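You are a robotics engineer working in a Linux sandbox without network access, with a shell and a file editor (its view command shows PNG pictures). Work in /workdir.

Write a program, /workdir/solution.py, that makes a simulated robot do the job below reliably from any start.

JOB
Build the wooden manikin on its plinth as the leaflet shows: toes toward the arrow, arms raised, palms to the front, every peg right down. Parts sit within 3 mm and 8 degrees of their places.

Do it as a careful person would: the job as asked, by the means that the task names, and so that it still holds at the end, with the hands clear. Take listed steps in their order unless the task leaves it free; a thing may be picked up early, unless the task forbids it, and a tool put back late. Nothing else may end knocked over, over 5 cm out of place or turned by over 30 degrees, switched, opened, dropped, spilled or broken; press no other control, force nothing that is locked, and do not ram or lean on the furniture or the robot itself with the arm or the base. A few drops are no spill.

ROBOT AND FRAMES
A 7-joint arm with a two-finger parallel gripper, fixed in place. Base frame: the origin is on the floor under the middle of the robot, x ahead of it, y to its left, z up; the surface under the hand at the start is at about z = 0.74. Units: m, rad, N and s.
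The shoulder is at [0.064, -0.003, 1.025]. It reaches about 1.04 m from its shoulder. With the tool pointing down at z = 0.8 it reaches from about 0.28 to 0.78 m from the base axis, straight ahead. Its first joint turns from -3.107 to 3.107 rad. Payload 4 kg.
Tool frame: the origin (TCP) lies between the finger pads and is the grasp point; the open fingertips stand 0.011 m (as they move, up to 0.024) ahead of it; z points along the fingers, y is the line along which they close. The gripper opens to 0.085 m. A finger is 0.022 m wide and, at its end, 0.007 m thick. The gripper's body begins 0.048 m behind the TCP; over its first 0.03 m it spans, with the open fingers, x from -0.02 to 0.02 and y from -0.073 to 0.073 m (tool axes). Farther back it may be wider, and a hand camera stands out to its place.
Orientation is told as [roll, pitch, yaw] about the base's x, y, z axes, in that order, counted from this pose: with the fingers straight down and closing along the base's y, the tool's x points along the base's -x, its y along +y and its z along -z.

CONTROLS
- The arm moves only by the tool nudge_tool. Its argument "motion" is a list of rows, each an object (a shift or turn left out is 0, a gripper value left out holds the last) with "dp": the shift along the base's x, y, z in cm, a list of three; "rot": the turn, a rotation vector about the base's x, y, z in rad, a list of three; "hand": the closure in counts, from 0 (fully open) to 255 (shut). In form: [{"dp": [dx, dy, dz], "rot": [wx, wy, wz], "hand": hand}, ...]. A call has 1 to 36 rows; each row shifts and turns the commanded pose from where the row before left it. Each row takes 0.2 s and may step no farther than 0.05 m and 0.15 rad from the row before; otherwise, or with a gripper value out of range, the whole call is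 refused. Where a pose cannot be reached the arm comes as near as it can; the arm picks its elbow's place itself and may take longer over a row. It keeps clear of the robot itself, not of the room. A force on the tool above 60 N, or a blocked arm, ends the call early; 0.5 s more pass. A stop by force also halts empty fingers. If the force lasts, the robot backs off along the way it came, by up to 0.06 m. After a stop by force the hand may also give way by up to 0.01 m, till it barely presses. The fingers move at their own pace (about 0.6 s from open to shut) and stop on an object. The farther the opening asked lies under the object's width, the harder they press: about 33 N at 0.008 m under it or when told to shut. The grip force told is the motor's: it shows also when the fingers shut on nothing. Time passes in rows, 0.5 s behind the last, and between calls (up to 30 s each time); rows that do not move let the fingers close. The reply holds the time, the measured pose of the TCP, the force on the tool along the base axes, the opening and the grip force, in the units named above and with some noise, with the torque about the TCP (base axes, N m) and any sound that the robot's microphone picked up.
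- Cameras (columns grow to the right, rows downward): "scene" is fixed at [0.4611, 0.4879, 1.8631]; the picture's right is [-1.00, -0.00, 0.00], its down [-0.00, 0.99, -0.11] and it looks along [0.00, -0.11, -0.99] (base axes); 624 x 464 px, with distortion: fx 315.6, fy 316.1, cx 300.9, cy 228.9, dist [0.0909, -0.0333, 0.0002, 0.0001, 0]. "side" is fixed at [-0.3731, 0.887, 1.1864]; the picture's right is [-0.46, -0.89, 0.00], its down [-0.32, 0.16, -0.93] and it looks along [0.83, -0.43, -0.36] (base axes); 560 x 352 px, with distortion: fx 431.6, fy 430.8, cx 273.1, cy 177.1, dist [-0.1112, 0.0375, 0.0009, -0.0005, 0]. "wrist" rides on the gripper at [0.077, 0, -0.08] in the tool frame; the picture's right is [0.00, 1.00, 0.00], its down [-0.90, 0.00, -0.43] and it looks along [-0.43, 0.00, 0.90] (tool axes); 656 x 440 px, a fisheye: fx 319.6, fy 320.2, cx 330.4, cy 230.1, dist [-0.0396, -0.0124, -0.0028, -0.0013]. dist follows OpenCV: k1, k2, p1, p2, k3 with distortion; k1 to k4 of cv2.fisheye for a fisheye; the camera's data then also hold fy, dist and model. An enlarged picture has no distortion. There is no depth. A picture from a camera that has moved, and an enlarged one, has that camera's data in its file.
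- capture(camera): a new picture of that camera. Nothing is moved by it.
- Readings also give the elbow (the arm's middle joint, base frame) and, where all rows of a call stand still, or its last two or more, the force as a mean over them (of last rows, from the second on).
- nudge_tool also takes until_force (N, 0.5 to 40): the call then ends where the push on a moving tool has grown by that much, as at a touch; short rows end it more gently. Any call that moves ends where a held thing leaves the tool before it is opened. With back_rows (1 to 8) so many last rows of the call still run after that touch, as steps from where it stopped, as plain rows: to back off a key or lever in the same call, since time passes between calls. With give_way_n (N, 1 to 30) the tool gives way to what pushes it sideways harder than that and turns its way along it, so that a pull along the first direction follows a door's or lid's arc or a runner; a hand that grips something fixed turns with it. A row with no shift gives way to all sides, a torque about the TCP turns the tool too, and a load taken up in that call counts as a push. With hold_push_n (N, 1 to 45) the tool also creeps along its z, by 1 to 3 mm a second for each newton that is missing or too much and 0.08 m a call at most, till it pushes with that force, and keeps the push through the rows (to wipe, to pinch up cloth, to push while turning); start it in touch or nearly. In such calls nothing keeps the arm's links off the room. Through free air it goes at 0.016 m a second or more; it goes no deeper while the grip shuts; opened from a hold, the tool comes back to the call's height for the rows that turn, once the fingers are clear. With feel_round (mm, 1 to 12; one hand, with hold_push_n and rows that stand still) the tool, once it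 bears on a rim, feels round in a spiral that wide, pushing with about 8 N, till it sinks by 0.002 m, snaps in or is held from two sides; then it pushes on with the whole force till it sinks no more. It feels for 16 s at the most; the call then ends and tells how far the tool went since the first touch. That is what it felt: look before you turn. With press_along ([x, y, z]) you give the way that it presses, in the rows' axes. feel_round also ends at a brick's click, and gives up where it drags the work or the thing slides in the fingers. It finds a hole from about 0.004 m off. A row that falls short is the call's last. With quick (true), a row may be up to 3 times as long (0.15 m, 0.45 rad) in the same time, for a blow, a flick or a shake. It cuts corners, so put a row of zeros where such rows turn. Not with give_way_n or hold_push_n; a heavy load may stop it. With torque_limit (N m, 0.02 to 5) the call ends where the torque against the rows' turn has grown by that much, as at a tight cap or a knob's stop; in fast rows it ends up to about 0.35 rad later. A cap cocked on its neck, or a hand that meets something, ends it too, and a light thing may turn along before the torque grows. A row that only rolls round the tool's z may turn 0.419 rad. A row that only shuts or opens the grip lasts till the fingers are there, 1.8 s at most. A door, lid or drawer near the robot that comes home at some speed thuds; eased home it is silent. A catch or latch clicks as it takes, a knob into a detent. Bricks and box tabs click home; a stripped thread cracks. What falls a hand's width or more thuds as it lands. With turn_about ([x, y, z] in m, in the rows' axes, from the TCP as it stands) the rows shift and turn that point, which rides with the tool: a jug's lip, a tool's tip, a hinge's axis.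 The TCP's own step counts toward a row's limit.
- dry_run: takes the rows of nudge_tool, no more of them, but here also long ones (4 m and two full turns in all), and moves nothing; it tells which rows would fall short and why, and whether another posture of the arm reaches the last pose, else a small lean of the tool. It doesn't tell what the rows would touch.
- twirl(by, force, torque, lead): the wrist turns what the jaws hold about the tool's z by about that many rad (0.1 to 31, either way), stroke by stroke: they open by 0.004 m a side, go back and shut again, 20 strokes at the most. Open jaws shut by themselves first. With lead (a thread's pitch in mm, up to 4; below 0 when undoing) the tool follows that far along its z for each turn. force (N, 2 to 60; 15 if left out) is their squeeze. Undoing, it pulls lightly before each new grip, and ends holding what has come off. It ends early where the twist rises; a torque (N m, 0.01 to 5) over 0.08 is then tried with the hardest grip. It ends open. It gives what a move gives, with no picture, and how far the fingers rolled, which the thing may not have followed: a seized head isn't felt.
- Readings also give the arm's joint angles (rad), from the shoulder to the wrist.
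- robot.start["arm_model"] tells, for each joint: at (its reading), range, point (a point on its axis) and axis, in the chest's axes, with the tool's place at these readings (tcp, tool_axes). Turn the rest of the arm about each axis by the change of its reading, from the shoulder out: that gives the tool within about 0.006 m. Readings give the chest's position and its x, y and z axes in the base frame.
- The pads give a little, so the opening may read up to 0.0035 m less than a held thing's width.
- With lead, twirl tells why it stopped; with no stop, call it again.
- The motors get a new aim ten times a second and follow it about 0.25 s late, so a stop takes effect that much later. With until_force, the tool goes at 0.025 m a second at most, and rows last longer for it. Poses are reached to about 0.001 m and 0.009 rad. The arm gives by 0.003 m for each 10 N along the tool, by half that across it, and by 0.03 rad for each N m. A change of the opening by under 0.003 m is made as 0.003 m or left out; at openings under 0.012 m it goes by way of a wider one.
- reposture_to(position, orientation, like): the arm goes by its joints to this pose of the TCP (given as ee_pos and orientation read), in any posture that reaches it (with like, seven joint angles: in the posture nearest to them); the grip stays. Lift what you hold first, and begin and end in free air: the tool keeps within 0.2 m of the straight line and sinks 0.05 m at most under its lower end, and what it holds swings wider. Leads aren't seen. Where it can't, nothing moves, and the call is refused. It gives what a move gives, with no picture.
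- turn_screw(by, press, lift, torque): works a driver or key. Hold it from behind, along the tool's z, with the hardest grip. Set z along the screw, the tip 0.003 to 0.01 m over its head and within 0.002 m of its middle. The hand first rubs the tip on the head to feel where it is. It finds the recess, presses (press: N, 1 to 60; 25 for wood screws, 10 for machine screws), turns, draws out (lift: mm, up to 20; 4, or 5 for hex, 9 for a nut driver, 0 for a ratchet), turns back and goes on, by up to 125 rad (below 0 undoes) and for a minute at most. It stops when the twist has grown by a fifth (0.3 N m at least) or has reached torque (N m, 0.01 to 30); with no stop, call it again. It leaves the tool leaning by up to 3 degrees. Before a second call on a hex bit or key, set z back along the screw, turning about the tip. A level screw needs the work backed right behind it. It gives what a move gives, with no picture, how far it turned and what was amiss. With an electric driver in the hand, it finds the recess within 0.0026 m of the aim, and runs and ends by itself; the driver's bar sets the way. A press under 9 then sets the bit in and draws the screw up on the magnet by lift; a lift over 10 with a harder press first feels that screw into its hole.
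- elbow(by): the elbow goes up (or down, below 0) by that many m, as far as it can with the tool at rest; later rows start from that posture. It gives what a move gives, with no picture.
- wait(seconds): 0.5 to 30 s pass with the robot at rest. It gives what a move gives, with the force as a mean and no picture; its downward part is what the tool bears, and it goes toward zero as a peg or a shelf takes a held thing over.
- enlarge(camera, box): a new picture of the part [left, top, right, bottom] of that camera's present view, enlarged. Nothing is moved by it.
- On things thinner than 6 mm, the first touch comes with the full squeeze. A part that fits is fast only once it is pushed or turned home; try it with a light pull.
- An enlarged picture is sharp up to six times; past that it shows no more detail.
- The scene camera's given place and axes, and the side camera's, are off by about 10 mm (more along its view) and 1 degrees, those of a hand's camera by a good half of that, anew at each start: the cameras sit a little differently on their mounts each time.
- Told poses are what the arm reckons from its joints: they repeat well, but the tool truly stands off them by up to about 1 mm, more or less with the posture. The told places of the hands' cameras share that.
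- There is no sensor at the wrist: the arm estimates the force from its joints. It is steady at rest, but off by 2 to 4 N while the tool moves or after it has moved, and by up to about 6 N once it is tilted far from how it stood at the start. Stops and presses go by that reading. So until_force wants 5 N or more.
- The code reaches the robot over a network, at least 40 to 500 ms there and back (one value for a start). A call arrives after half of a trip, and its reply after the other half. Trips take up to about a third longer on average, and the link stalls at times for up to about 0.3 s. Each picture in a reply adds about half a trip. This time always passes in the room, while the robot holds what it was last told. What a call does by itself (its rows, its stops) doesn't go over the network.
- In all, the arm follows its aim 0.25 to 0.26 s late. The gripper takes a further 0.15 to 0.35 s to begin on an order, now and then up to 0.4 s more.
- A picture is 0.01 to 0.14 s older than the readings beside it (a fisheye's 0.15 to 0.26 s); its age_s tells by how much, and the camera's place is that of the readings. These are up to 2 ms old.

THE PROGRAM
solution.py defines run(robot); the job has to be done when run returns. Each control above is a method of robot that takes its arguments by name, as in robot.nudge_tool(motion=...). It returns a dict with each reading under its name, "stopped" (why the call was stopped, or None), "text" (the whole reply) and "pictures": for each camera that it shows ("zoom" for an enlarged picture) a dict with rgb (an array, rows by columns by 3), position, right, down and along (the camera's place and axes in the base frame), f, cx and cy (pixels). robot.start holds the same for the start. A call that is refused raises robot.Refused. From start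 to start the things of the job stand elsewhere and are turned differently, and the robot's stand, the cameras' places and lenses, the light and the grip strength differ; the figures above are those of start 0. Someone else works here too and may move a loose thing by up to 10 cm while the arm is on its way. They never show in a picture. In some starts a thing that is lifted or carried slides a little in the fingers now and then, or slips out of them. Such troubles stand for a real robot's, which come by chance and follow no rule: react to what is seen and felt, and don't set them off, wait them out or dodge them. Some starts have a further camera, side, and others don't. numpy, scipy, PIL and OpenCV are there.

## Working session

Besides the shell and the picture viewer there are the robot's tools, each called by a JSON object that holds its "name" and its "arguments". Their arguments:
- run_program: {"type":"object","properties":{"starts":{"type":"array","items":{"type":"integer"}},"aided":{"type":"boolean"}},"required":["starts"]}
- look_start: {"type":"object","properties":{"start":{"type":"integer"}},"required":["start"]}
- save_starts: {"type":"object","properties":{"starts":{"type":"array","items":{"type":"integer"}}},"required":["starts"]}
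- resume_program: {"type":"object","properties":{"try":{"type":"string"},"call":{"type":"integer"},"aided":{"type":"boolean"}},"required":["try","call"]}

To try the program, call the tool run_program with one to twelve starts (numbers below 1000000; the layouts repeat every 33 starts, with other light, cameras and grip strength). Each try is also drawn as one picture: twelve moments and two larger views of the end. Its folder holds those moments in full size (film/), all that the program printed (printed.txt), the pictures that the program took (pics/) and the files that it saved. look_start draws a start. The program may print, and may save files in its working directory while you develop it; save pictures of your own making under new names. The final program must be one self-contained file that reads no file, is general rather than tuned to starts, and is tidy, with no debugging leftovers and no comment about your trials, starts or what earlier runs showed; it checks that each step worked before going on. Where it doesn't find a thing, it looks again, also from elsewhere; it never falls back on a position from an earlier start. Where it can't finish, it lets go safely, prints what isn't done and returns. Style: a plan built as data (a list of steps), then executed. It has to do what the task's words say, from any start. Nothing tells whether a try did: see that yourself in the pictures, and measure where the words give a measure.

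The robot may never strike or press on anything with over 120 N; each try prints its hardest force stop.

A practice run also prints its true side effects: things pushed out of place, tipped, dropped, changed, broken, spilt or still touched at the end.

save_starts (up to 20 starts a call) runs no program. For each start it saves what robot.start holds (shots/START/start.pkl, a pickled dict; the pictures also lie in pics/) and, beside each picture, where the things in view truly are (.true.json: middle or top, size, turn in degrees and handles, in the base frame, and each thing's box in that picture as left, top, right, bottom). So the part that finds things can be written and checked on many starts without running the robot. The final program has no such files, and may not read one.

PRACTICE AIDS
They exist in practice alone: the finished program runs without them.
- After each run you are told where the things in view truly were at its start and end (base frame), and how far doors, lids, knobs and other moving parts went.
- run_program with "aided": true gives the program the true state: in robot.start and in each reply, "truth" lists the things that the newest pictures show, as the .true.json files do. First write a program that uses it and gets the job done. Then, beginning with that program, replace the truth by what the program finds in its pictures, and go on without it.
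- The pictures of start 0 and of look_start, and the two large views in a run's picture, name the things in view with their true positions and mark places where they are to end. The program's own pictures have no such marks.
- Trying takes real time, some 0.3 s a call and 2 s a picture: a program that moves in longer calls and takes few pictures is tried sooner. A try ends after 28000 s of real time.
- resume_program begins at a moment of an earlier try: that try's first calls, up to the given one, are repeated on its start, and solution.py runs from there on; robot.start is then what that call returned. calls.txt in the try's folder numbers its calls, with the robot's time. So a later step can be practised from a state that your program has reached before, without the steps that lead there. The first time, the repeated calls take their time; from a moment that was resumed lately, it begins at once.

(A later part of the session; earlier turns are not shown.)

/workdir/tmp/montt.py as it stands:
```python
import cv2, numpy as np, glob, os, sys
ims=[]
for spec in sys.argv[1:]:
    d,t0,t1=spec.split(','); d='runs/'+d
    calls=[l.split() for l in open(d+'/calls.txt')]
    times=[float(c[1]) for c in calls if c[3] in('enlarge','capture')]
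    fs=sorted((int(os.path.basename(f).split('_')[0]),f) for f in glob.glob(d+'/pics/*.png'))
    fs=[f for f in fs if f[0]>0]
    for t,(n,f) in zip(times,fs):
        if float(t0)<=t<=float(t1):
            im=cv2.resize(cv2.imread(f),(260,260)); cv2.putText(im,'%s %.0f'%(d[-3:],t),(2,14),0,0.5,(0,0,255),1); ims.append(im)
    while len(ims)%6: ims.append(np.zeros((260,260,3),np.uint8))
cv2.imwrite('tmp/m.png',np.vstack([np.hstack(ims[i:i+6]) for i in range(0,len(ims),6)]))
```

View /workdir/tmp/m357.png

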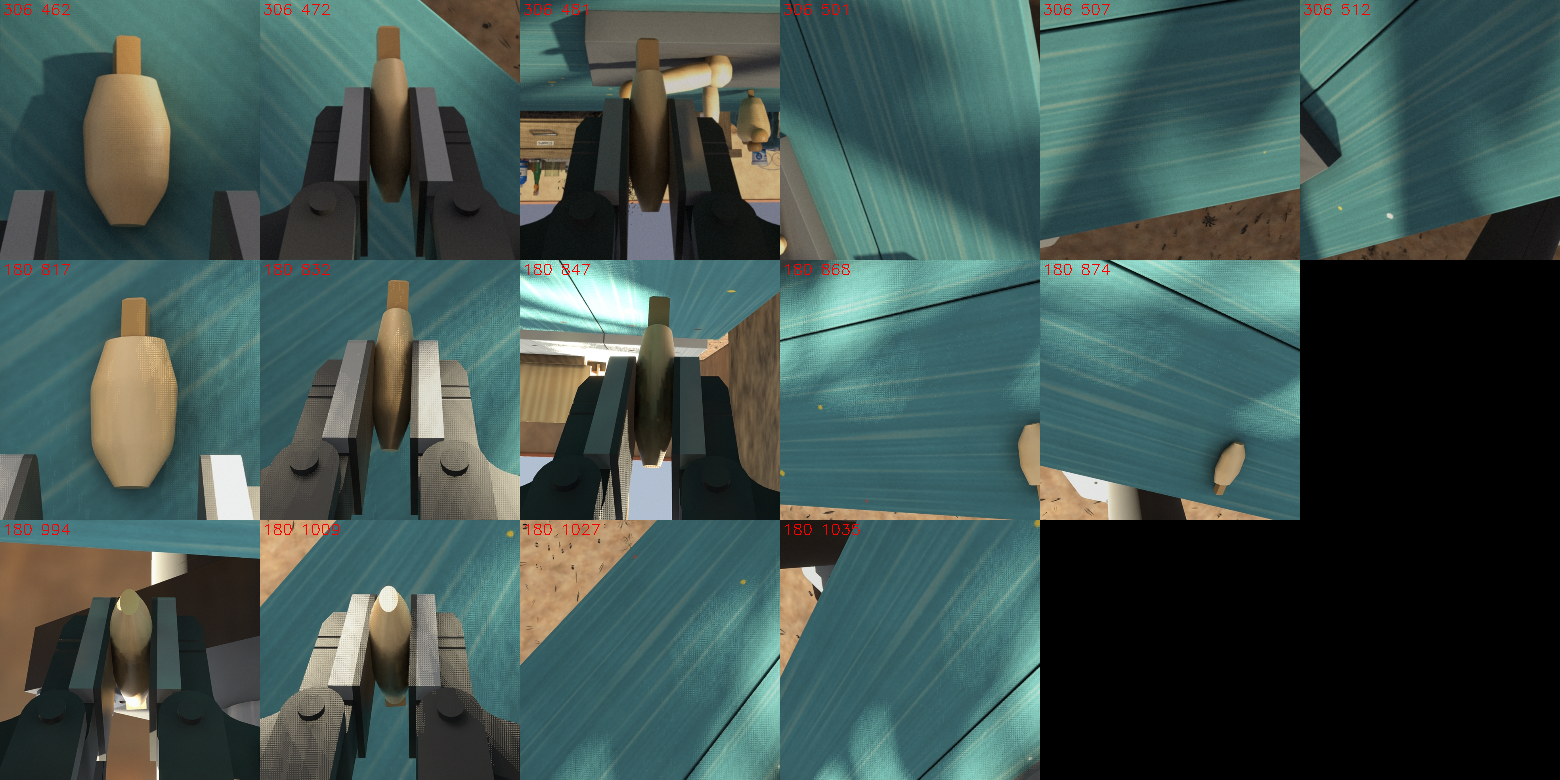

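```bash
cd /workdir; sed -n 1,299p dev/src/50_job.py
```

```text
# ---------------------------------------------------------------- the job

@dataclass(frozen=True)
class Step:
    name: str
    kind: Kind
    sockets: tuple        # (the name of a part, the number of its socket) for each peg
    turn: float = 0.0     # about the vertical, from the plinth


# The leaflet's order; it leaves free which side of a pair comes first.
PLAN = [
    Step('right foot', FOOT, (('plinth', 0),)),
    Step('left foot', FOOT, (('plinth', 1),)),
    Step('right shin', SHIN, (('right foot', 0),)),
    Step('left shin', SHIN, (('left foot', 0),)),
    Step('right thigh', THIGH, (('right shin', 0),)),
    Step('left thigh', THIGH, (('left shin', 0),)),
    Step('hips', HIPS, (('right thigh', 0), ('left thigh', 0))),
    Step('chest', CHEST, (('hips', 0),)),
    Step('head', HEAD, (('chest', 0),)),
    Step('right upper arm', UPPER_ARM, (('chest', 1),), np.pi),
    Step('left upper arm', UPPER_ARM, (('chest', 2),)),
    Step('right forearm', FOREARM, (('right upper arm', 0),)),
    Step('left forearm', FOREARM, (('left upper arm', 0),)),
    Step('right hand', HAND, (('right forearm', 0),)),
    Step('left hand', HAND, (('left forearm', 0),)),
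]

# Where a peg tries for its socket: mm away from the camera, and sideways.
SEARCH = [(0, 0), (0, 0), (1.5, 0), (-1.5, 0), (0, 1.5), (0, -1.5)]
# How a peg that sticks in the mouth is eased in: a step aside (mm along x and y), then a push (N).
PUSHES = [((0, 0), 6), ((0, 0), 12), ((0, 0), 18), ((1, 0), 15), ((-2, 0), 15), ((1, 1), 15), ((0, -2), 15)]
CLEAR = PEG + 3 * MM      # how high over its place a part is lined up
SEATED = 1.0 * MM         # a part that stands no higher than this is right down
PATIENCE = 24             # tries in a row without a step forward
TIME_LIMIT = 5400         # seconds


def edgewise(part, tool):
    """Whether the fingers close on the edges of an oval part, which may then roll between them."""
    return part.kind.ways == 2 and abs(part.pose[:3, 0] @ tool[:3, 1]) > 0.7


class Hand:
    """Takes, holds and puts down parts."""

    def __init__(self, eyes, finder):
        self.eyes, self.finder, self.arm, self.room = eyes, finder, eyes.arm, eyes.room

    def look_again(self, part):
        """Corrects a loose part's pose by a close picture."""
        views, others = [self.eyes.close_up(part.middle, 2.6 * part.kind.radius)], self.room.things(part)
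        seen = fit(part, views, others, NEAR, slack((2, 2, 3), (2, 2, 0.5)))
        share = support(seen, views, others)
        log('   at pick', (seen.middle - part.middle) * 1e3, difference(seen.pose, part.pose)[0] / DEG, '%.2f' % share)  # dev
        if share < 0.5:
            keep('gone', (part, views))  # dev
            self.room.lose(part)
            raise Trouble(f'no {part.kind.name} at the place last seen')
        part.pose = seen.pose

    def take(self, part, move):
        arm, tip = self.arm, Z * fingertip(move.width)
        arm.open_to(move.width + OPEN_BY)
        arm.travel(backed_off(part.pose @ move.grip))
        self.look_again(part)
        tool = part.pose @ move.grip
        arm.settle(backed_off(tool), tip)
        touched = arm.straight(tool, 0.005, until_force=7)
        blocked = touched and np.linalg.norm(difference(tool, arm.tool)[1]) > 2 * MM
        if not blocked:
            if not touched:
                arm.settle(tool, tip)
            log('   open %.1f' % (arm.opening * 1e3 - move.width * 1e3), (apply(arm.tool, tip) - apply(tool, tip)) * 1e3)  # dev
            arm.open_to(0.0)
            if edgewise(part, tool):
                log('   first %.1f' % (arm.opening * 1e3))  # dev
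                arm.rest(2.0)   # if it rolls, it is to do so before it is lifted
        log('   closed %.1f for %.1f' % (arm.opening * 1e3, move.width * 1e3), arm.force, arm.reply['grasp_force'])  # dev
        if blocked or abs(arm.opening - move.width + 0.5 * MM) > 3.5 * MM:
            self.room.lose(part)
            arm.open_to(max(arm.opening, move.width) + OPEN_BY)
            arm.straight(backed_off(arm.tool), 0.01)
            raise Trouble(f'the fingers did not close on the {part.kind.name}')
        self.room.loose.remove(part)
        held = inverse(arm.tool) @ part.pose
        arm.held = Part(part.kind, shifted(held, -Y * apply(held @ move.grip, tip)[1]))
        arm.nudge([row(Z * 0.003)] * 5 + [row(Z * 0.01)] * 3)

    def shove(self, part):
        """Pushes a part that cannot be taken to where there is more room."""
        arm, stroke = self.arm, Planner(self.room).stroke(part)
        if not stroke:
            self.room.lose(part)
            raise Trouble(f'the fingers cannot get at the {part.kind.name}')
        start, end, shift = stroke
        log('== shove', part.kind.name, shift * 1e3, 'tilt %.0f' % (np.arccos(-start[2, 2]) / DEG))  # dev
        arm.open_to(0.0)
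        arm.travel(backed_off(start))
        self.look_again(part)
        if not arm.straight(start, 0.005, until_force=7):
            arm.straight(end, 0.003, until_force=9)
            part.pose = shifted(part.pose, shift)
        self.room.lose(part)
        arm.straight(backed_off(arm.tool), 0.01)

    def picture(self, rested=False):
        return self.eyes.close_up(self.arm.load.middle, 2.3 * self.arm.held.kind.radius + 0.012, rested)

    def seek(self, views):
        """Where the held part is seen: as it was thought to lie, close to that, and wherever it may have slid to.

        Each of the three comes with its merit; the farther it would have swung, the less that is.
        It may also have rolled or come to lean, and an oval part that was held by its edges may lie flat by now.
        """
        tool, before, others = self.arm.tool, self.arm.load, self.room.things()
        pads = apply(tool, Z * (fingertip(self.arm.opening) - 0.01))
        across = np.cross(tool[:3, 1], before.pose[:3, :3] @ unit(before.kind.spindle[1]))

        def rated(part, usual):
            swing = np.linalg.norm(difference(part.pose, usual)[0])
            return support(part, views, others) + 0.15 * socket_support(part, views, others) - 0.25 * swing, part

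        def fitted(swing, shift, reaches, turns, shifts, roll=0, lean=0):
            rolled = before.pose @ before.kind.rolled(roll * DEG)
            start = Part(before.kind, moved(rolled, np.r_[(tool[:3, 1] * swing + across * lean) * DEG, shift], pads))
            stiffness, pivot = slack(turns, shifts, tool[:3, :3]), apply(inverse(before.pose), pads)
            return rated(fit(start, views, others, reaches, stiffness, pivot, sockets=True), rolled)

        found = [fitted(0, 0 * Z, NEAR[1:], (2, 3, 3), 0.5)]
        found += [fitted(swing, 0 * Z, NEAR, (2.5, 8, 4), (4, 0.6, 4)) for swing in (0, -6, 6, -13, 13, -21, 21)]
        if max(merit for merit, _ in found) < 0.8:
            found += [fitted(swing, 0 * Z, NEAR, 8, (4, 0.6, 4), lean=lean)
                      for swing in (0, -6, 6) for lean in (-12, -6, 6, 12)]
            found += [fitted(swing, 0 * Z, NEAR, 8, (4, 0.6, 4), roll)
                      for swing in (0, -10, 10) for roll in (-35, -22, -11, 11, 22, 35) if before.kind.ways < 4]
        if max(merit for merit, _ in found) < 0.62:
            rolls = (0, 90) if edgewise(before, tool) else (0,)
            found += [fitted(swing, shift, WIDE[1:], (5, 15, 6), (8, 1, 8), roll) for swing in np.arange(-5, 6) * 11
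                      for shift in (0 * Z, -0.008 * Z, 0.008 * tool[:3, 2]) for roll in rolls]
        for m, p in (rated(before, before.pose), found[0], max(found, key=lambda f: f[0])): log('      seek', (apply(p.pose, apply(inverse(before.pose), pads)) - pads) @ tool[:3, :3] * 1e3, difference(p.pose, before.pose)[0] @ tool[:3, :3] / DEG, '%.2f' % m)  # dev
        return rated(before, before.pose), found[0], max(found, key=lambda f: f[0])

    def measure(self, views):
        """Finds how the part lies in the fingers; tells whether it was seen well."""
        views = [view.carried_to(self.arm.tool) for view in views]
        _, close, best = self.seek(views)
        merit, part = best if best[0] > close[0] + 0.06 else close
        if merit < 0.65 or merit > close[0]: keep('held', (part, views, self.arm.load))  # dev
        if merit > 0.4:
            turned_part, lead = squared(part, views, self.room.things(), 6 * DEG)
            self.arm.held = Part(part.kind, inverse(self.arm.tool) @ (turned_part if lead > 1 else part).pose)
        return merit > 0.4

    def has_slid(self, view, earlier=None):
        """Tells whether the part has clearly slid in the fingers, and if so notes how it lies now.

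        A pose that suits an earlier picture too is so much the less a sign of that.
        """
        (unmoved, before), _, (merit, part) = self.seek([view])
        if earlier:
            views, others = [earlier.carried_to(self.arm.tool)], self.room.things()
            merit -= max(support(part, views, others) - support(before, views, others), 0)
        slide = np.linalg.norm(np.cross(part.skin - before.skin, unit(part.skin - view.eye)), axis=1).max()
        log('   slid? %.1f mm, %.2f -> %.2f' % (slide * 1e3, unmoved, merit))  # dev
        if slide < 1 * MM or merit < max(unmoved + 0.16, 0.5):
            return False
        self.arm.held = Part(part.kind, inverse(self.arm.tool) @ part.pose)
        return True

    def let_go(self):
        """Opens the fingers and draws them back; gives the part."""
        arm, part = self.arm, self.arm.load
        arm.held = None
        arm.open_to(arm.opening + OPEN_BY)
        arm.straight(backed_off(arm.tool), 0.005)
        return part

    def put_down(self, move=None):
        """Sets the held part on the table, as a move has it if it can, and looks how it lies."""
        arm = self.arm
        rest, planned = (move.target, move.target.pose @ move.grip) if move else (None, None)
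        for _ in range(2):
            self.measure([self.picture()])
            if not rest or rest.cost_as_held(arm.held, arm.opening) == np.inf:
                rest = Planner(self.room).rest_for(arm.held, arm.opening, arm.tool[:3, 3], planned)
                log('   other rest %.0f' % (np.arccos(rest.pose[2, 2]) / DEG))  # dev
            tool = rest.pose @ inverse(arm.held.pose)
            arm.travel(raised(tool))
        if not arm.straight(raised(tool, 0.005), 0.005, until_force=6):
            arm.settle(raised(tool, 0.005), arm.held.middle)
            arm.slide(-Z * 0.007, 0.001, until_force=5)
        part = self.let_go()
        self.room.lose(part)
        self.finder.examine(part.middle)


class Builder:
    """Works through the plan."""

    def __init__(self, robot):
        self.room = Room(Linkage(robot.start))
        self.arm = Arm(robot, self.room)
        _CLOCK[0] = self.arm  # dev
        self.eyes = Eyes(robot, self.arm)
        self.finder = Finder(self.eyes, [step.kind for step in PLAN])
        self.hand = Hand(self.eyes, self.finder)
        self.under_way = None           # the step whose part is being carried
        self.aim = None                 # the pose that it is carried to

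    # ------------------------------------------------------------ the figure

    def parents(self, step):
        return [self.room.plinth if name == 'plinth' else self.room.built[name] for name, _ in step.sockets]

    def mouths(self, step):
        return np.array([apply(part.pose, part.kind.sockets[k])
                         for part, (_, k) in zip(self.parents(step), step.sockets)])

    def goal(self, step):
        """Where a step's part belongs, by where the parts under it are."""
        mouths = self.mouths(step)
        yaw = heading(mouths[1] - mouths[0]) if len(mouths) > 1 else heading(self.room.plinth.pose[:3, 0]) + step.turn
        return flat_pose(*mouths.mean(0), yaw)

    def measure_parents(self, step, views):
        """Corrects the poses of the parts under a step; tells whether they were seen well."""
        for part in self.parents(step):
            others = self.room.things(part)
            stiffness = slack((0.2, 0.2, 1) if part.kind is PLINTH else (0.7, 0.7, 1.5), (1.5, 1.5, 0.3))
            found = [fit(part, views, others, NEAR, stiffness, sockets=part.kind is PLINTH)]
            if presence(found[0], views, others) < 0.55:
                found += [fit(Part(part.kind, shifted(part.pose, shift)), views, others, NEAR[2:], stiffness)
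                          for shift in plane_grid((0, 0), 5 * MM, 2.5 * MM, 0).reshape(-1, 3)]
            share, seen = max(((presence(p, views, others), p) for p in found), key=lambda f: f[0])
            log('   socket', part.kind.name, (seen.middle - part.middle) * 1e3, difference(seen.pose, part.pose)[0] / DEG, '%.2f' % share)  # dev
            if share < 0.3:
                keep('socket', (part, views))  # dev
                return False
            part.pose = seen.pose
        return True

    def inspect(self, step):
        """Measures how a built part sits; gives how far it stands above its place."""
        part, views = self.room.built[step.name], []
        for enough in (0.5, 0.45, 0.37):
            views += self.eyes.look_around(part.middle - Z * 0.01, 0.13, 2, views, best_slant=0.9, distances=(0.22,))
            self.measure_parents(step, views)
            goal, others = self.goal(step), self.room.things(part)
            found = [fit(Part(part.kind, raised(goal, height * MM)), views, others, NEAR,
                         slack((2 + height, 2 + height, 3), (0.7, 0.7, 3)), 0 * Z) for height in (0, 3, 6, 9)]
            share, seen = max(((presence(p, views, others), p) for p in found), key=lambda f: f[0])
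            shift = (seen.pose - goal)[:3, 3]
            log('   SITS', step.name, shift * 1e3, difference(seen.pose, goal)[0] / DEG, '%.2f' % share)  # dev
            keep('sits', (step.name, seen, views))  # dev
            if share > enough and np.linalg.norm(shift[:2]) < 2.5 * MM:
                part.pose = seen.pose
                return shift[2]
            if share < 0.15:
                break
        if not self.finder.follow_plinth():
            self.room.lose(part, lodged(part, views, others))
        raise Trouble(f'the {step.name} did not end up in place')

    def press(self, part, proud, force):
        """Presses a part down with the shut fingertips."""
        self.arm.open_to(0.0)
        tool = Planner(self.room).pressing_pose(part)
        self.arm.travel(raised(tool, 0.025))
        self.arm.settle(raised(tool, 0.005), Z * fingertip(0.0))
        self.arm.slide(-Z * (proud + 0.01), 0.001, until_force=force)
        log('   pressed', (self.arm.tool - tool)[:3, 3] * 1e3, self.arm.force)  # dev
        self.arm.slide(Z * (proud + 0.03), 0.005)

    def make_sure(self, step):
        """Sees to it that a built part is right down."""
        for force in (9, 13, 18):
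            proud = self.inspect(step)
            if proud < SEATED:
                return
            self.press(self.room.built[step.name], proud, force)
        if self.inspect(step) > 2 * SEATED:
            self.room.loose.append(self.room.built.pop(step.name))
            raise Trouble(f'the {step.name} did not go right down')

    def review(self):
        """Checks the plinth, and the topmost parts, which show that those under them are in place too."""
        self.finder.follow_plinth()
        for step in reversed(PLAN):
            bearing = {name for other in PLAN if other.name in self.room.built for name, _ in other.sockets}
            if step.name in self.room.built and step.name not in bearing:
                self.make_sure(step)

    # ------------------------------------------------------------ pegs into sockets

    def tool_for(self, step):
```

```bash
cd /workdir; python3 tmp/montt.py 034_start357,600,690 && cp tmp/m.png tmp/m357.png; python3 tmp/montt.py 034_start336,330,560 && cp tmp/m.png tmp/m336.png; cat dev/src/35_finding.py | sed -n 115,330p
```

```text
        filled = np.nan_to_num(low, nan=0.3) * (0.3 + 0.7 * np.nan_to_num(high, nan=1)) * self.top
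        found = [self.rectangle(filled * (apply(inverse(self.frame), self.grid)[..., 0] * np.cos(way) > -0.05),
                                (0.15, 0.43), way + np.arange(-30, 31, 1.5) * DEG, True) for way in (0, np.pi)]
        place, score = max(found, key=lambda f: f[1])
        log('leaflet', [round(float(f[1]), 2) for f in found], place[:2, 3], heading(place[:3, 0]) / DEG)  # dev
        return apply(place @ flat_pose(-0.075, 0, 0), LEAFLET) if score > 0.35 else None

    def under(self, solids):
        """The cells under some convex solids, given by their corners."""
        mask = np.zeros(self.top.shape, np.uint8)
        for corners in solids:
            cells = apply(inverse(self.frame), corners)[:, :2] / self.CELL + np.array(mask.shape[::-1]) // 2
            cv2.fillConvexPoly(mask, cv2.convexHull(np.round(cells).astype(np.int32)), 1)
        return mask > 0

    def trays(self):
        """The trays; where the pictures tell nothing, they stay as they were known."""
        room, trays = self.room, []
        filled = self.covered(TRAY_HEIGHT - 2 * MM)
        filled = np.where(np.isnan(filled), self.under(tray.pieces[0] for tray in room.trays), filled) * self.top
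        filled[self.under(solid for solid in (room.plinth.pieces[0], room.leaflet) if solid is not None)] = 0
        while len(trays) < len(TRAYS):
            kinds = [kind for kind in TRAYS if all(tray.kind is not kind for tray in trays)]
            found = [self.rectangle(filled, np.ptp(kind.corners, axis=0)[:2], np.arange(0, 180, 2) * DEG)
                     for kind in kinds]
            kind, (place, score) = max(zip(kinds, found), key=lambda f: f[1][1])
            if score < 0.4:
                break
            tray = Part(kind, shifted(place, Z * (room.table - TABLE + TRAY_HEIGHT)))
            trays.append(fit(tray, self.views, room.parts(), (2,) * 6, slack((0.01, 0.01, 3), (5, 5, 0.01))))
            log('  ', kind.name, '%.2f' % score, trays[-1].middle * 1e3, (trays[-1].middle - tray.middle) * 1e3)  # dev
            filled[self.under(tray.pieces)] = 0
        return trays

    def agreement(self, points):
        """The share of the views that see wood at each of some points."""
        wood = np.minimum(1.2 * self.looks(points, [view.wood for view in self.views], True), 1)
        return np.nansum(wood, 0) / np.maximum(np.isfinite(wood).sum(0) + 0.4, 2.4)

    def wood(self, points=None):
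        """Of some points, else of all over the table, those where unknown wood seems to be, and how sure each is."""
        if points is None:
            points = np.vstack([self.grid[self.top] + Z * height for height in np.arange(4, 60, 6) * MM])
        agreed = np.concatenate([self.agreement(some) for some in np.array_split(points, len(points) // 150000 + 1)])
        return points[agreed > 0.5], agreed[agreed > 0.5] ** 4

    def glare(self, spots):
        """For some places, whether all that looks like wood around them is merely burnt out, as in a patch of sun."""
        around = plane_grid((0, 0), 0.018, self.CELL, -0.01).reshape(-1, 3)
        warm = self.looks(np.array(spots)[:, None] + around, [warm_map(view.rgb) for view in self.views])
        return np.nansum(warm, (0, 2)) < 0.01 * np.isfinite(warm).sum((0, 2))


def heaps(points, shares, known, tried):
    """The middles and weights of the heaps of wood that neither a known part nor a tried place accounts for."""
    free = np.ones(len(points), bool)
    for part in known:
        free &= cKDTree(part.skin).query(points, distance_upper_bound=0.01)[0] > 0.007
    for spot in tried:
        free &= np.linalg.norm((points - spot)[:, :2], axis=1) > 0.024
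    points, shares, found = points[free], shares[free], []
    while len(points) and len(found) < 30:
        tree = cKDTree(points[:, :2])
        seeds = thinned(points[:, :2], 0.008)
        weight = [shares[near].sum() for near in tree.query_ball_point(seeds, 0.018)]
        if max(weight) < 2:
            break
        middle = seeds[np.argmax(weight)]
        for _ in range(3):
            near = tree.query_ball_point(middle, 0.025)
            middle = np.average(points[near, :2], 0, shares[near])
        found.append((np.r_[middle, TABLE + 0.024], max(weight)))
        far = np.linalg.norm(points[:, :2] - middle, axis=1) > 0.03
        points, shares = points[far], shares[far]
    return found


def likely_poses(kind, every_way):
    ups = [Z] + [up for up in kind.lies if up[2] < 0.999]
    if every_way:
        ups = [turn(Z * b) @ turn(Y * a) @ Z for a in np.arange(22, 170, 22) * DEG
               for b in np.arange(0, 2 * np.pi / kind.ways ** (2 if kind.ways == 4 else 1), 0.42 / np.sin(a))]
    for up in ups:
        span = 2 * np.pi / (kind.ways ** (4 if kind.ways == 4 else 1) if abs(up[2]) > 0.999 else 1)
        yield [(up, yaw) for yaw in np.arange(0, span, 15 * DEG)]


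def identify(spot, views, room, kinds, every_way):
    """The part near a spot that best accounts for the wood in some pictures, and its support."""
    cell, z, size, play = 1.5 * MM, TABLE + 0.02, 56, 20
    grid, known = plane_grid(spot[:2], (size + play) * cell, cell, z), room.things()
    evidence = [sample(np.where(view.unknown(room.parts()), 0, 2 * view.wood - 1).astype(np.float32), view.pixels(grid))
                for view in views]
    evidence = [np.where(room.backed(view.eye, grid), wood, np.minimum(wood, 0)) for view, wood in zip(views, evidence)]
    slants = [(spot - view.eye)[:2] / (view.eye[2] - z) / cell for view in views]

    def scores(part):
        maps = []
        for view, wood in zip(views, evidence):
            shade = np.zeros((2 * size + 1,) * 2, np.uint8)
            for piece in part.pieces:
                flat = view.eye[:2] + (piece - view.eye)[:, :2] * (z - view.eye[2]) / (piece[:, 2:] - view.eye[2])
                eighths = ((flat - spot[:2]) / cell + size) * 8
                cv2.fillConvexPoly(shade, cv2.convexHull(eighths.astype(np.int32)), 1, shift=3)
            x, y, w, h = cv2.boundingRect(shade)
            maps.append(cv2.matchTemplate(wood[y:y + h + 2 * play, x:x + w + 2 * play],
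                                          shade[y:y + h, x:x + w].astype(np.float32), cv2.TM_CCORR)
                        if w else np.zeros((2 * play + 1,) * 2))
        return maps

    guesses = []
    for kind in kinds:
        for family in likely_poses(kind, every_way):
            found = []
            for up, yaw in family:
                part = Part(kind, kind.resting(up, yaw, *spot[:2]))
                maps = scores(part)
                for rise in (0, 6.5 * MM, TRAY_HEIGHT):
                    total = sum(np.roll(m, -np.round(slant * rise)[::-1].astype(int), (0, 1))
                                for m, slant in zip(maps, slants))
                    line, column = np.unravel_index(total.argmax(), total.shape)
                    shift = ((column - play) * cell, (line - play) * cell, rise)
                    found.append((total.max(), yaw, shifted(part.pose, shift)))
            first = max(found, key=lambda f: f[0])
            other = max(found, key=lambda f: f[0] - 1e6 * (abs(wrapped(f[1] - first[1])) < 1.0))
            lowest = max(found[::3], key=lambda f: f[0])
            guesses += [(f[0], Part(kind, f[2])) for f in {id(f): f for f in (first, other, lowest)}.values()]
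    guesses.sort(key=lambda guess: -guess[0])
    best = (0, None, 0)
    for score, guess in guesses[:16]:
        if score < max(0.6 * guesses[0][0], 40):
            break
        part = fit(guess, views, known, WIDE[2:], slack(30, 20))
        share = support(part, views, known)
        merit = sum(m[play, play] for m in scores(part)) * share ** 2
        if merit > best[0] and room.may_hold(part):
            best = (merit, part, share)
    return best[1:]


def lodged(part, views, others):
    """A part where it hangs or leans on the figure beside its place, if some pictures show it so."""
    leans, shifts = 0.3 * np.array([0 * Z, X, -X, Y, -Y]), plane_grid((0, 0), 0.012, 0.012, 0).reshape(-1, 3)
    starts = [moved(part.pose, np.r_[lean, shift], part.pose[:3, 3]) for lean in leans for shift in shifts]
    found = [fit(Part(part.kind, start), views[:4], others, WIDE, slack(20, 15)) for start in starts]
    found = [(presence(seen, views, others), seen) for seen in found
             if all(np.linalg.norm(seen.middle - other.middle) > 4 * MM for other in (part, *others))]
    share, seen = max(found, key=lambda f: f[0], default=(0, None))
    log('   lodged? %.2f' % share, *(((seen.middle - part.middle) * 1e3,) if seen else ()))  # dev
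    return squared(seen, views, others)[0] if share > 0.6 else None


def arrow_forward(plinth, views):
    """The plinth turned so that its arrow looks lighter, and its sockets darker, than the wood on both sides."""

    def contrast(T, mark, sign):
        spots = apply(T, mark + np.outer((0, 0.015, -0.015), X))
        light = sign * np.log([sample(view.rgb, view.pixels(spots))[:, 2] + 10 for view in views])
        return np.median(light[:, 0] - light[:, 1:].max(1))

    def merit(T):
        return contrast(T, ARROW.mean(0), 1) + np.mean([contrast(T, socket, -1) for socket in PLINTH.sockets])

    log('arrow', merit(plinth.pose), merit(plinth.pose @ flat_pose(0, 0, 0, np.pi)))  # dev
    return Part(PLINTH, max(plinth.pose, plinth.pose @ flat_pose(0, 0, 0, np.pi), key=merit))


class Finder:
    """Fills the room's picture of what stands where, and mends it when things have moved."""

    SURE = 0.6

    def __init__(self, eyes, wanted):
        self.eyes, self.arm, self.room, self.wanted = eyes, eyes.arm, eyes.room, wanted
        self.corners = None             # of the table's top
        self.sightings = []
        self.surveys = 0

    def missing(self):
        """How many parts of each kind there are whose places are not known."""
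        return Counter(self.wanted) - Counter(part.kind for part in (*self.room.parts(), self.arm.held) if part)

    def wide_views(self):
        """Pictures from two arcs over the table, each time from somewhat other places."""
        across = min(self.corners[1:3] - self.corners[:2], key=np.linalg.norm)
        ahead = heading(across * np.sign(across @ self.corners.mean(0)))
        ends = np.clip(ahead + np.array((0.95, -0.95)) + (0, 0.2, -0.2)[self.surveys % 3], -1.4, 1.4)
        bearings = np.linspace(*sorted(ends, key=lambda end: abs(end - heading(self.arm.tool[:3, 3]))), 9)
        stations = [(0.6, bearing, 0.05) for bearing in bearings[::2]]
        stations += [(0.46, bearing, -0.1) for bearing in bearings[-2::-2]]
        self.surveys += 1
        views, cloud = [], self.room.cloud()
        for radius, bearing, lean in stations:
            out = turn(Z * bearing) @ X
            for height in (1.17, 1.23, 1.29):
                eye = out * radius + Z * height
                tool = self.eyes.aimed(eye, eye - Z + out * lean, out)
                if self.arm.linkage.solve(tool)[1][0] > 0 and self.room.gap(tool, self.arm.shape(), cloud) > 0.02:
                    self.arm.travel(tool)
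                    views.append(self.eyes.wide())
                    break
        return views

    def find_plinth(self, survey):
        """Finds the plinth, and on it how the camera sits."""
        self.room.plinth, plinth = None, survey.plinth()
        views = self.eyes.look_around(plinth.middle, 0.23, 7, distances=(0.36, 0.2),
                                      rolls=(0, 1.5, 1.5, 0, -1.5, -1.5, 0))
        errors = calibrate([(plinth, views)], self.arm.errors, np.repeat((20, 14, 9, 6, 3, 2, 2, 1.5, 1, 0.6), 2))
        keep('plinth', (plinth.pose, views))  # dev
        log('plinth', plinth.pose[:3, 3] * 1e3, 'support %.2f' % support(plinth, views), errors * 1e3)  # dev
        if support(plinth, views) < 0.35:
            raise Trouble('the plinth is not where it seemed to be')
        self.arm.errors = errors
        self.room.plinth = arrow_forward(plinth, views)
        self.room.table = plinth.pose[2, 3] - PLINTH_HEIGHT
```

View /workdir/tmp/m357.png

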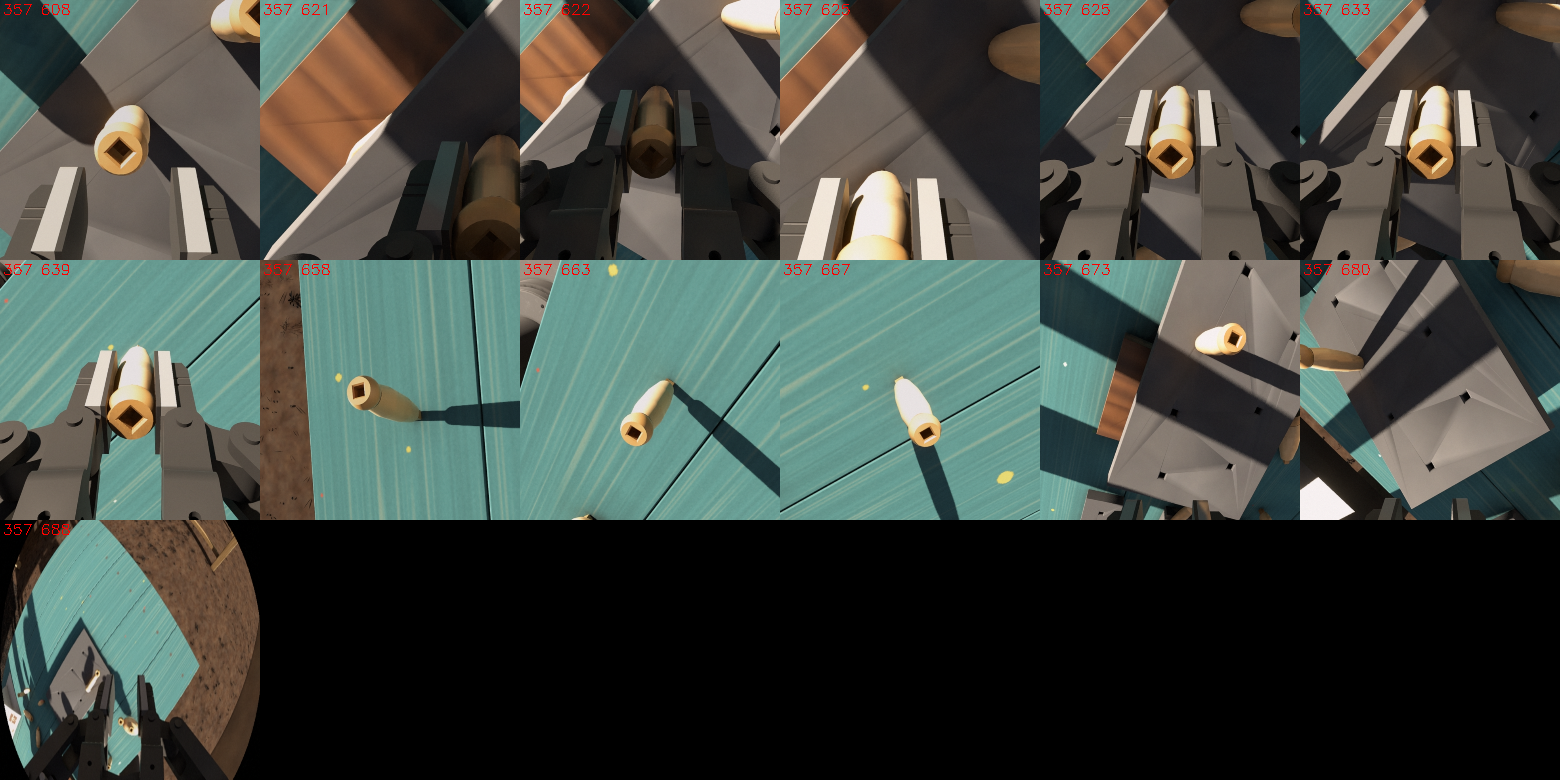

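```bash
cd /workdir; sed -n 430,540p dev/src/50_job.py
```

```text
            self.finder.find_again(lost.kind, lost.middle)
        parts = [part for part in self.room.loose if part.kind is steps[0].kind]
        if not parts:
            return self.look_in_place(steps)
        step, part, move = self.choose(steps, parts)
        if not move:
            return self.hand.shove(part)
        log('==', step.name, 'cost %.2f' % move.cost, 'final' if move.target.final else 'rest %.0f' % (np.arccos(move.target.pose[2, 2]) / DEG), 'w %.1f' % (move.width * 1e3), 'tilts %.0f %.0f' % tuple(np.arccos(-(T @ move.grip)[2, 2]) / DEG for T in (part.pose, move.target.pose)), 'tcp', move.grip[:3, 3] * 1e3)  # dev
        self.hand.take(part, move)
        if move.target.final:
            self.under_way, self.aim = step, move.target.pose
            self.insert(step)
            return self.make_sure(step)
        return self.hand.put_down(move)

    def look_in_place(self, steps):
        """A part that is nowhere on the table may be in its place after all."""
        for step in steps:
            self.room.built[step.name] = Part(step.kind, self.goal(step))
            with suppress(Trouble):
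                return self.make_sure(step)
            self.room.built.pop(step.name, None)
        raise Trouble(f'the {steps[0].name} cannot be found')

    def recover(self):
        """After trouble: frees the hand, and checks the figure. A part that slipped over its place may be in it."""
        step, self.under_way = self.under_way, None
        self.arm.slide(Z * 0.025, 0.005, until_force=8)
        if self.arm.held:
            self.hand.put_down()
        elif step and np.linalg.norm(self.room.lost[-1].middle - self.goal(step)[:3, 3]) < 0.075:
            self.room.built[step.name] = Part(step.kind, self.goal(step))
        self.review()

    def build(self):
        self.arm.slide(Z * max(0.0, 1.07 - self.arm.tool[2, 3]))
        self.finder.explore()
        keep('room', dict(table=self.room.table, edges=self.room.edges, leaflet=self.room.leaflet, trays=self.room.trays, plinth=self.room.plinth, loose=self.room.loose, errors=self.arm.errors))  # dev
        log('explored; missing', [k.name for k in self.finder.missing()], 'surveys', self.finder.surveys, self.arm.errors * 1e3)  # dev
        best, tries, troubled = 0, 0, False
        while tries < PATIENCE:
            try:
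                if troubled:
                    self.recover()
                elif not self.pending():
                    self.review()
                troubled = False
                if not self.pending():
                    return
                self.advance()
            except SETBACKS as trouble:
                print('Trouble:', trouble)
                log('TROUBLE', trouble)  # dev
                troubled = True
            best, tries = (len(self.room.built), 0) if len(self.room.built) > best else (best, tries + 1)
        raise Trouble('there were too many tries in vain')

    def withdraw(self):
        """Lets go of what is held, and takes the hand well away from the figure."""
        if self.arm.held:
            self.hand.put_down()
        if self.room.plinth:
            side = heading(self.room.plinth.middle)
            self.arm.travel(hanging(turn(Z * (side - np.copysign(0.7, side))) @ (0.5, 0, 1.1)))


def run(robot):
    _LOG[0] = _LOG[0] or open('log.txt', 'w')  # dev
    builder, left = Builder(robot), []
    phases = ((builder.build, TIME_LIMIT, 'the last check'), (builder.withdraw, np.inf, 'drawing back'))
    for phase, deadline, name in phases:
        try:
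            builder.arm.deadline = deadline
            phase()
        except (*SETBACKS, TimeUp, robot.Refused) as trouble:
            print('Given up:', trouble)
            left.append(name)
    left = [step.name for step in builder.pending()] + left
    print('Not done: ' + ', '.join(left) if left else 'The manikin is built.')
    log('END', left, 'cpu %.0f' % _time.process_time())  # dev
```

```bash
cd /workdir; python3 tmp/montt.py 034_start357,455,600 && cp tmp/m.png tmp/m357.png; sed -n 235,300p runs/034_start357/calls.txt | tr '\n' ';'; sed -n 330,440p dev/src/35_finding.py
```

```text
235 434.6 s nudge_tool;236 437.3 s nudge_tool;237 438.3 s nudge_tool;238 439.1 s nudge_tool;239 440.4 s nudge_tool;240 442.6 s nudge_tool;241 448.2 s nudge_tool;242 450.4 s reposture_to;243 451.5 s wait;244 451.7 s enlarge;245 451.9 s enlarge;246 453.8 s nudge_tool;247 454.9 s wait;248 455.1 s enlarge;249 455.4 s enlarge;250 462.9 s nudge_tool;251 464.1 s nudge_tool;252 465.3 s wait;253 465.4 s enlarge;254 466.4 s nudge_tool;255 467.6 s wait;256 467.7 s enlarge;257 471.5 s wait;258 471.6 s enlarge;259 474.2 s nudge_tool;260 475.4 s wait;261 475.5 s enlarge;262 484.0 s nudge_tool;263 485.1 s wait;264 485.3 s enlarge;265 487.6 s nudge_tool;266 490.4 s nudge_tool;267 494.2 s nudge_tool;268 495.3 s wait;269 495.4 s enlarge;270 499.2 s nudge_tool;271 500.9 s reposture_to;272 502.0 s wait;273 502.1 s enlarge;274 504.0 s nudge_tool;275 511.1 s nudge_tool;276 514.7 s reposture_to;277 515.8 s wait;278 516.0 s enlarge;279 517.0 s nudge_tool;280 517.8 s nudge_tool;281 520.5 s nudge_tool;282 521.3 s nudge_tool;283 522.6 s nudge_tool;284 524.9 s nudge_tool;285 534.2 s nudge_tool;286 536.6 s nudge_tool;287 541.3 s reposture_to;288 542.5 s wait;289 542.6 s enlarge;290 542.9 s enlarge;291 544.8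 s nudge_tool;292 546.0 s wait;293 546.1 s enlarge;294 546.4 s enlarge;295 559.4 s nudge_tool;296 560.7 s nudge_tool;297 561.8 s wait;298 562.0 s enlarge;299 563.0 s nudge_tool;300 564.1 s wait;        self.room.table = plinth.pose[2, 3] - PLINTH_HEIGHT
        self.sightings = [(self.room.plinth, views)]

    def map_table(self, views):
        """Finds the table's edges and the leaflet."""
        for view in views:
            view.correct(self.arm.errors)
        self.room.edges = ConvexHull(Survey(self.room, self.corners, views).table()).equations
        survey = Survey(self.room, self.corners, views)
        self.room.leaflet = survey.leaflet()
        self.room.unknown_height = 0.09
        return survey

    def examine(self, spot):
        """Looks closely at a place, and notes the missing part that is there, if one is."""
        views = self.eyes.look_around(spot, 0.14, 3)
        for again in (False, True):
            part, share = identify(spot, views, self.room, self.missing(), False)
            if part and share < 0.72:
                tilted = identify(part.middle, views, self.room, self.missing(), True)
                part, share = max((part, share), tilted, key=lambda f: f[1])
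            if part and 0.25 < share < self.SURE:
                part, share = polished(part, views, self.room.things())
            if part and 0.3 < share < self.SURE:
                share = max(share, lenient_support(part, views, self.room.things()) - 0.12)
            log('   spot', spot[:2] * 1e3, *((part.kind.name, part.middle * 1e3, '%.2f' % share) if part else ()))  # dev
            sure = share > self.SURE and np.linalg.norm((part.middle - spot)[:2]) < 0.03
            if sure or again or share < 0.3:
                break
            spot = part.middle
            views += self.eyes.look_around(spot, 0.14, 2, views)
        others = self.room.things()
        if not part or share * woodiness(part, views, others) < (self.SURE if len(views) <= 3 else 0.5):
            keep('miss', (spot, views))  # dev
            return None
        for _ in range(3):
            part, lead = squared(fit(part, views, others, FINE), views, others)
            if lead > 3.5:
                break
            views += self.eyes.look_around(part.pose[:3, 3], 0.09, 2, views, 0.95, (0.2,))
        log('        lead %.1f' % lead, 'tilt %.0f' % (np.arccos(part.pose[2, 2]) / DEG))  # dev
        self.room.loose.append(part)
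        if self.sightings:
            for view in views:
                view.wood = None        # calibration needs their edges alone
            self.sightings.append((part, views))
            self.arm.errors = calibrate(self.sightings, self.arm.errors, (2, 1.5, 1, 0.6))
        return part

    def search(self, survey, near=None, in_glare=True):
        """Finds the trays in a survey, and looks at its heaps of wood until no part is missing.

        It begins near a place, else near the hand; the heaps that may be mere glare come last, if at all.
        """
        self.room.trays = survey.trays()
        for view in survey.views:
            self.room.mark_wood(view)
        points, tried = None, []
        while self.missing() and len(tried) < 10:
            points, shares = survey.wood(points)
            found = heaps(points, shares, self.room.parts(), tried)
            if not found:
                break
            plinth = PLINTH.faces[0] @ inverse(shifted(self.room.plinth.pose, Z * 0.014))
            spots, weights = map(np.array, zip(*found))
            doubts = 12 / weights + 0.3 * (beyond(plinth, spots) < 5 * MM) + 2 * survey.glare(spots)
            if doubts.min() > 2 and not in_glare:
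                break
            start = self.arm.tool[:3, 3] if near is None else near
            spot = spots[np.argmin(np.linalg.norm(spots - start, axis=1) + doubts)]
            log('  heap', *[(int(w), round(d, 1)) for s, w, d in zip(spots, weights, doubts.tolist()) if (s == spot).all()])  # dev
            if not self.examine(spot):
                tried.append(spot)

    def explore(self):
        """Finds the table, the plinth, the trays and all parts."""
        for _ in range(3):
            try:
                if not self.room.plinth:
                    self.corners = table_outline(self.eyes.overview())
                views = self.wide_views()
                keep('wide', (self.corners, views))  # dev
                if not self.room.plinth:
                    self.find_plinth(self.map_table(views))
                self.search(self.map_table(views))
            except SETBACKS as trouble:
                print('While looking around,', trouble)
                log('explore trouble', trouble)  # dev
            if not self.missing():
                break
        if not self.room.plinth:
            raise Trouble('the plinth was not found')
        self.arm.errors = calibrate(self.sightings, self.arm.errors, (1.5, 1, 0.6, 0.6, 0.5))
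        self.room.table = self.room.plinth.pose[2, 3] - PLINTH_HEIGHT
        keep('sight', self.sightings)  # dev
        self.sightings = None
        self.room.unknown_height = 0.0

    def find_again(self, kind, place):
        """Looks for a missing part: first under a place and around it, then over the whole table."""
        near, count = np.r_[place[:2], TABLE + 0.024], self.missing()[kind]
        if count:
            self.examine(near)
        for k in range(4):
            if self.missing()[kind] < max(count, 1):
                return
            views = self.wide_views() if k % 2 else self.eyes.look_around(near, None, 4 + k, distances=(0.31,))
            keep('again', (self.corners, views))  # dev
            self.search(Survey(self.room, self.corners, views), near, k % 2)

    def follow_plinth(self):
```

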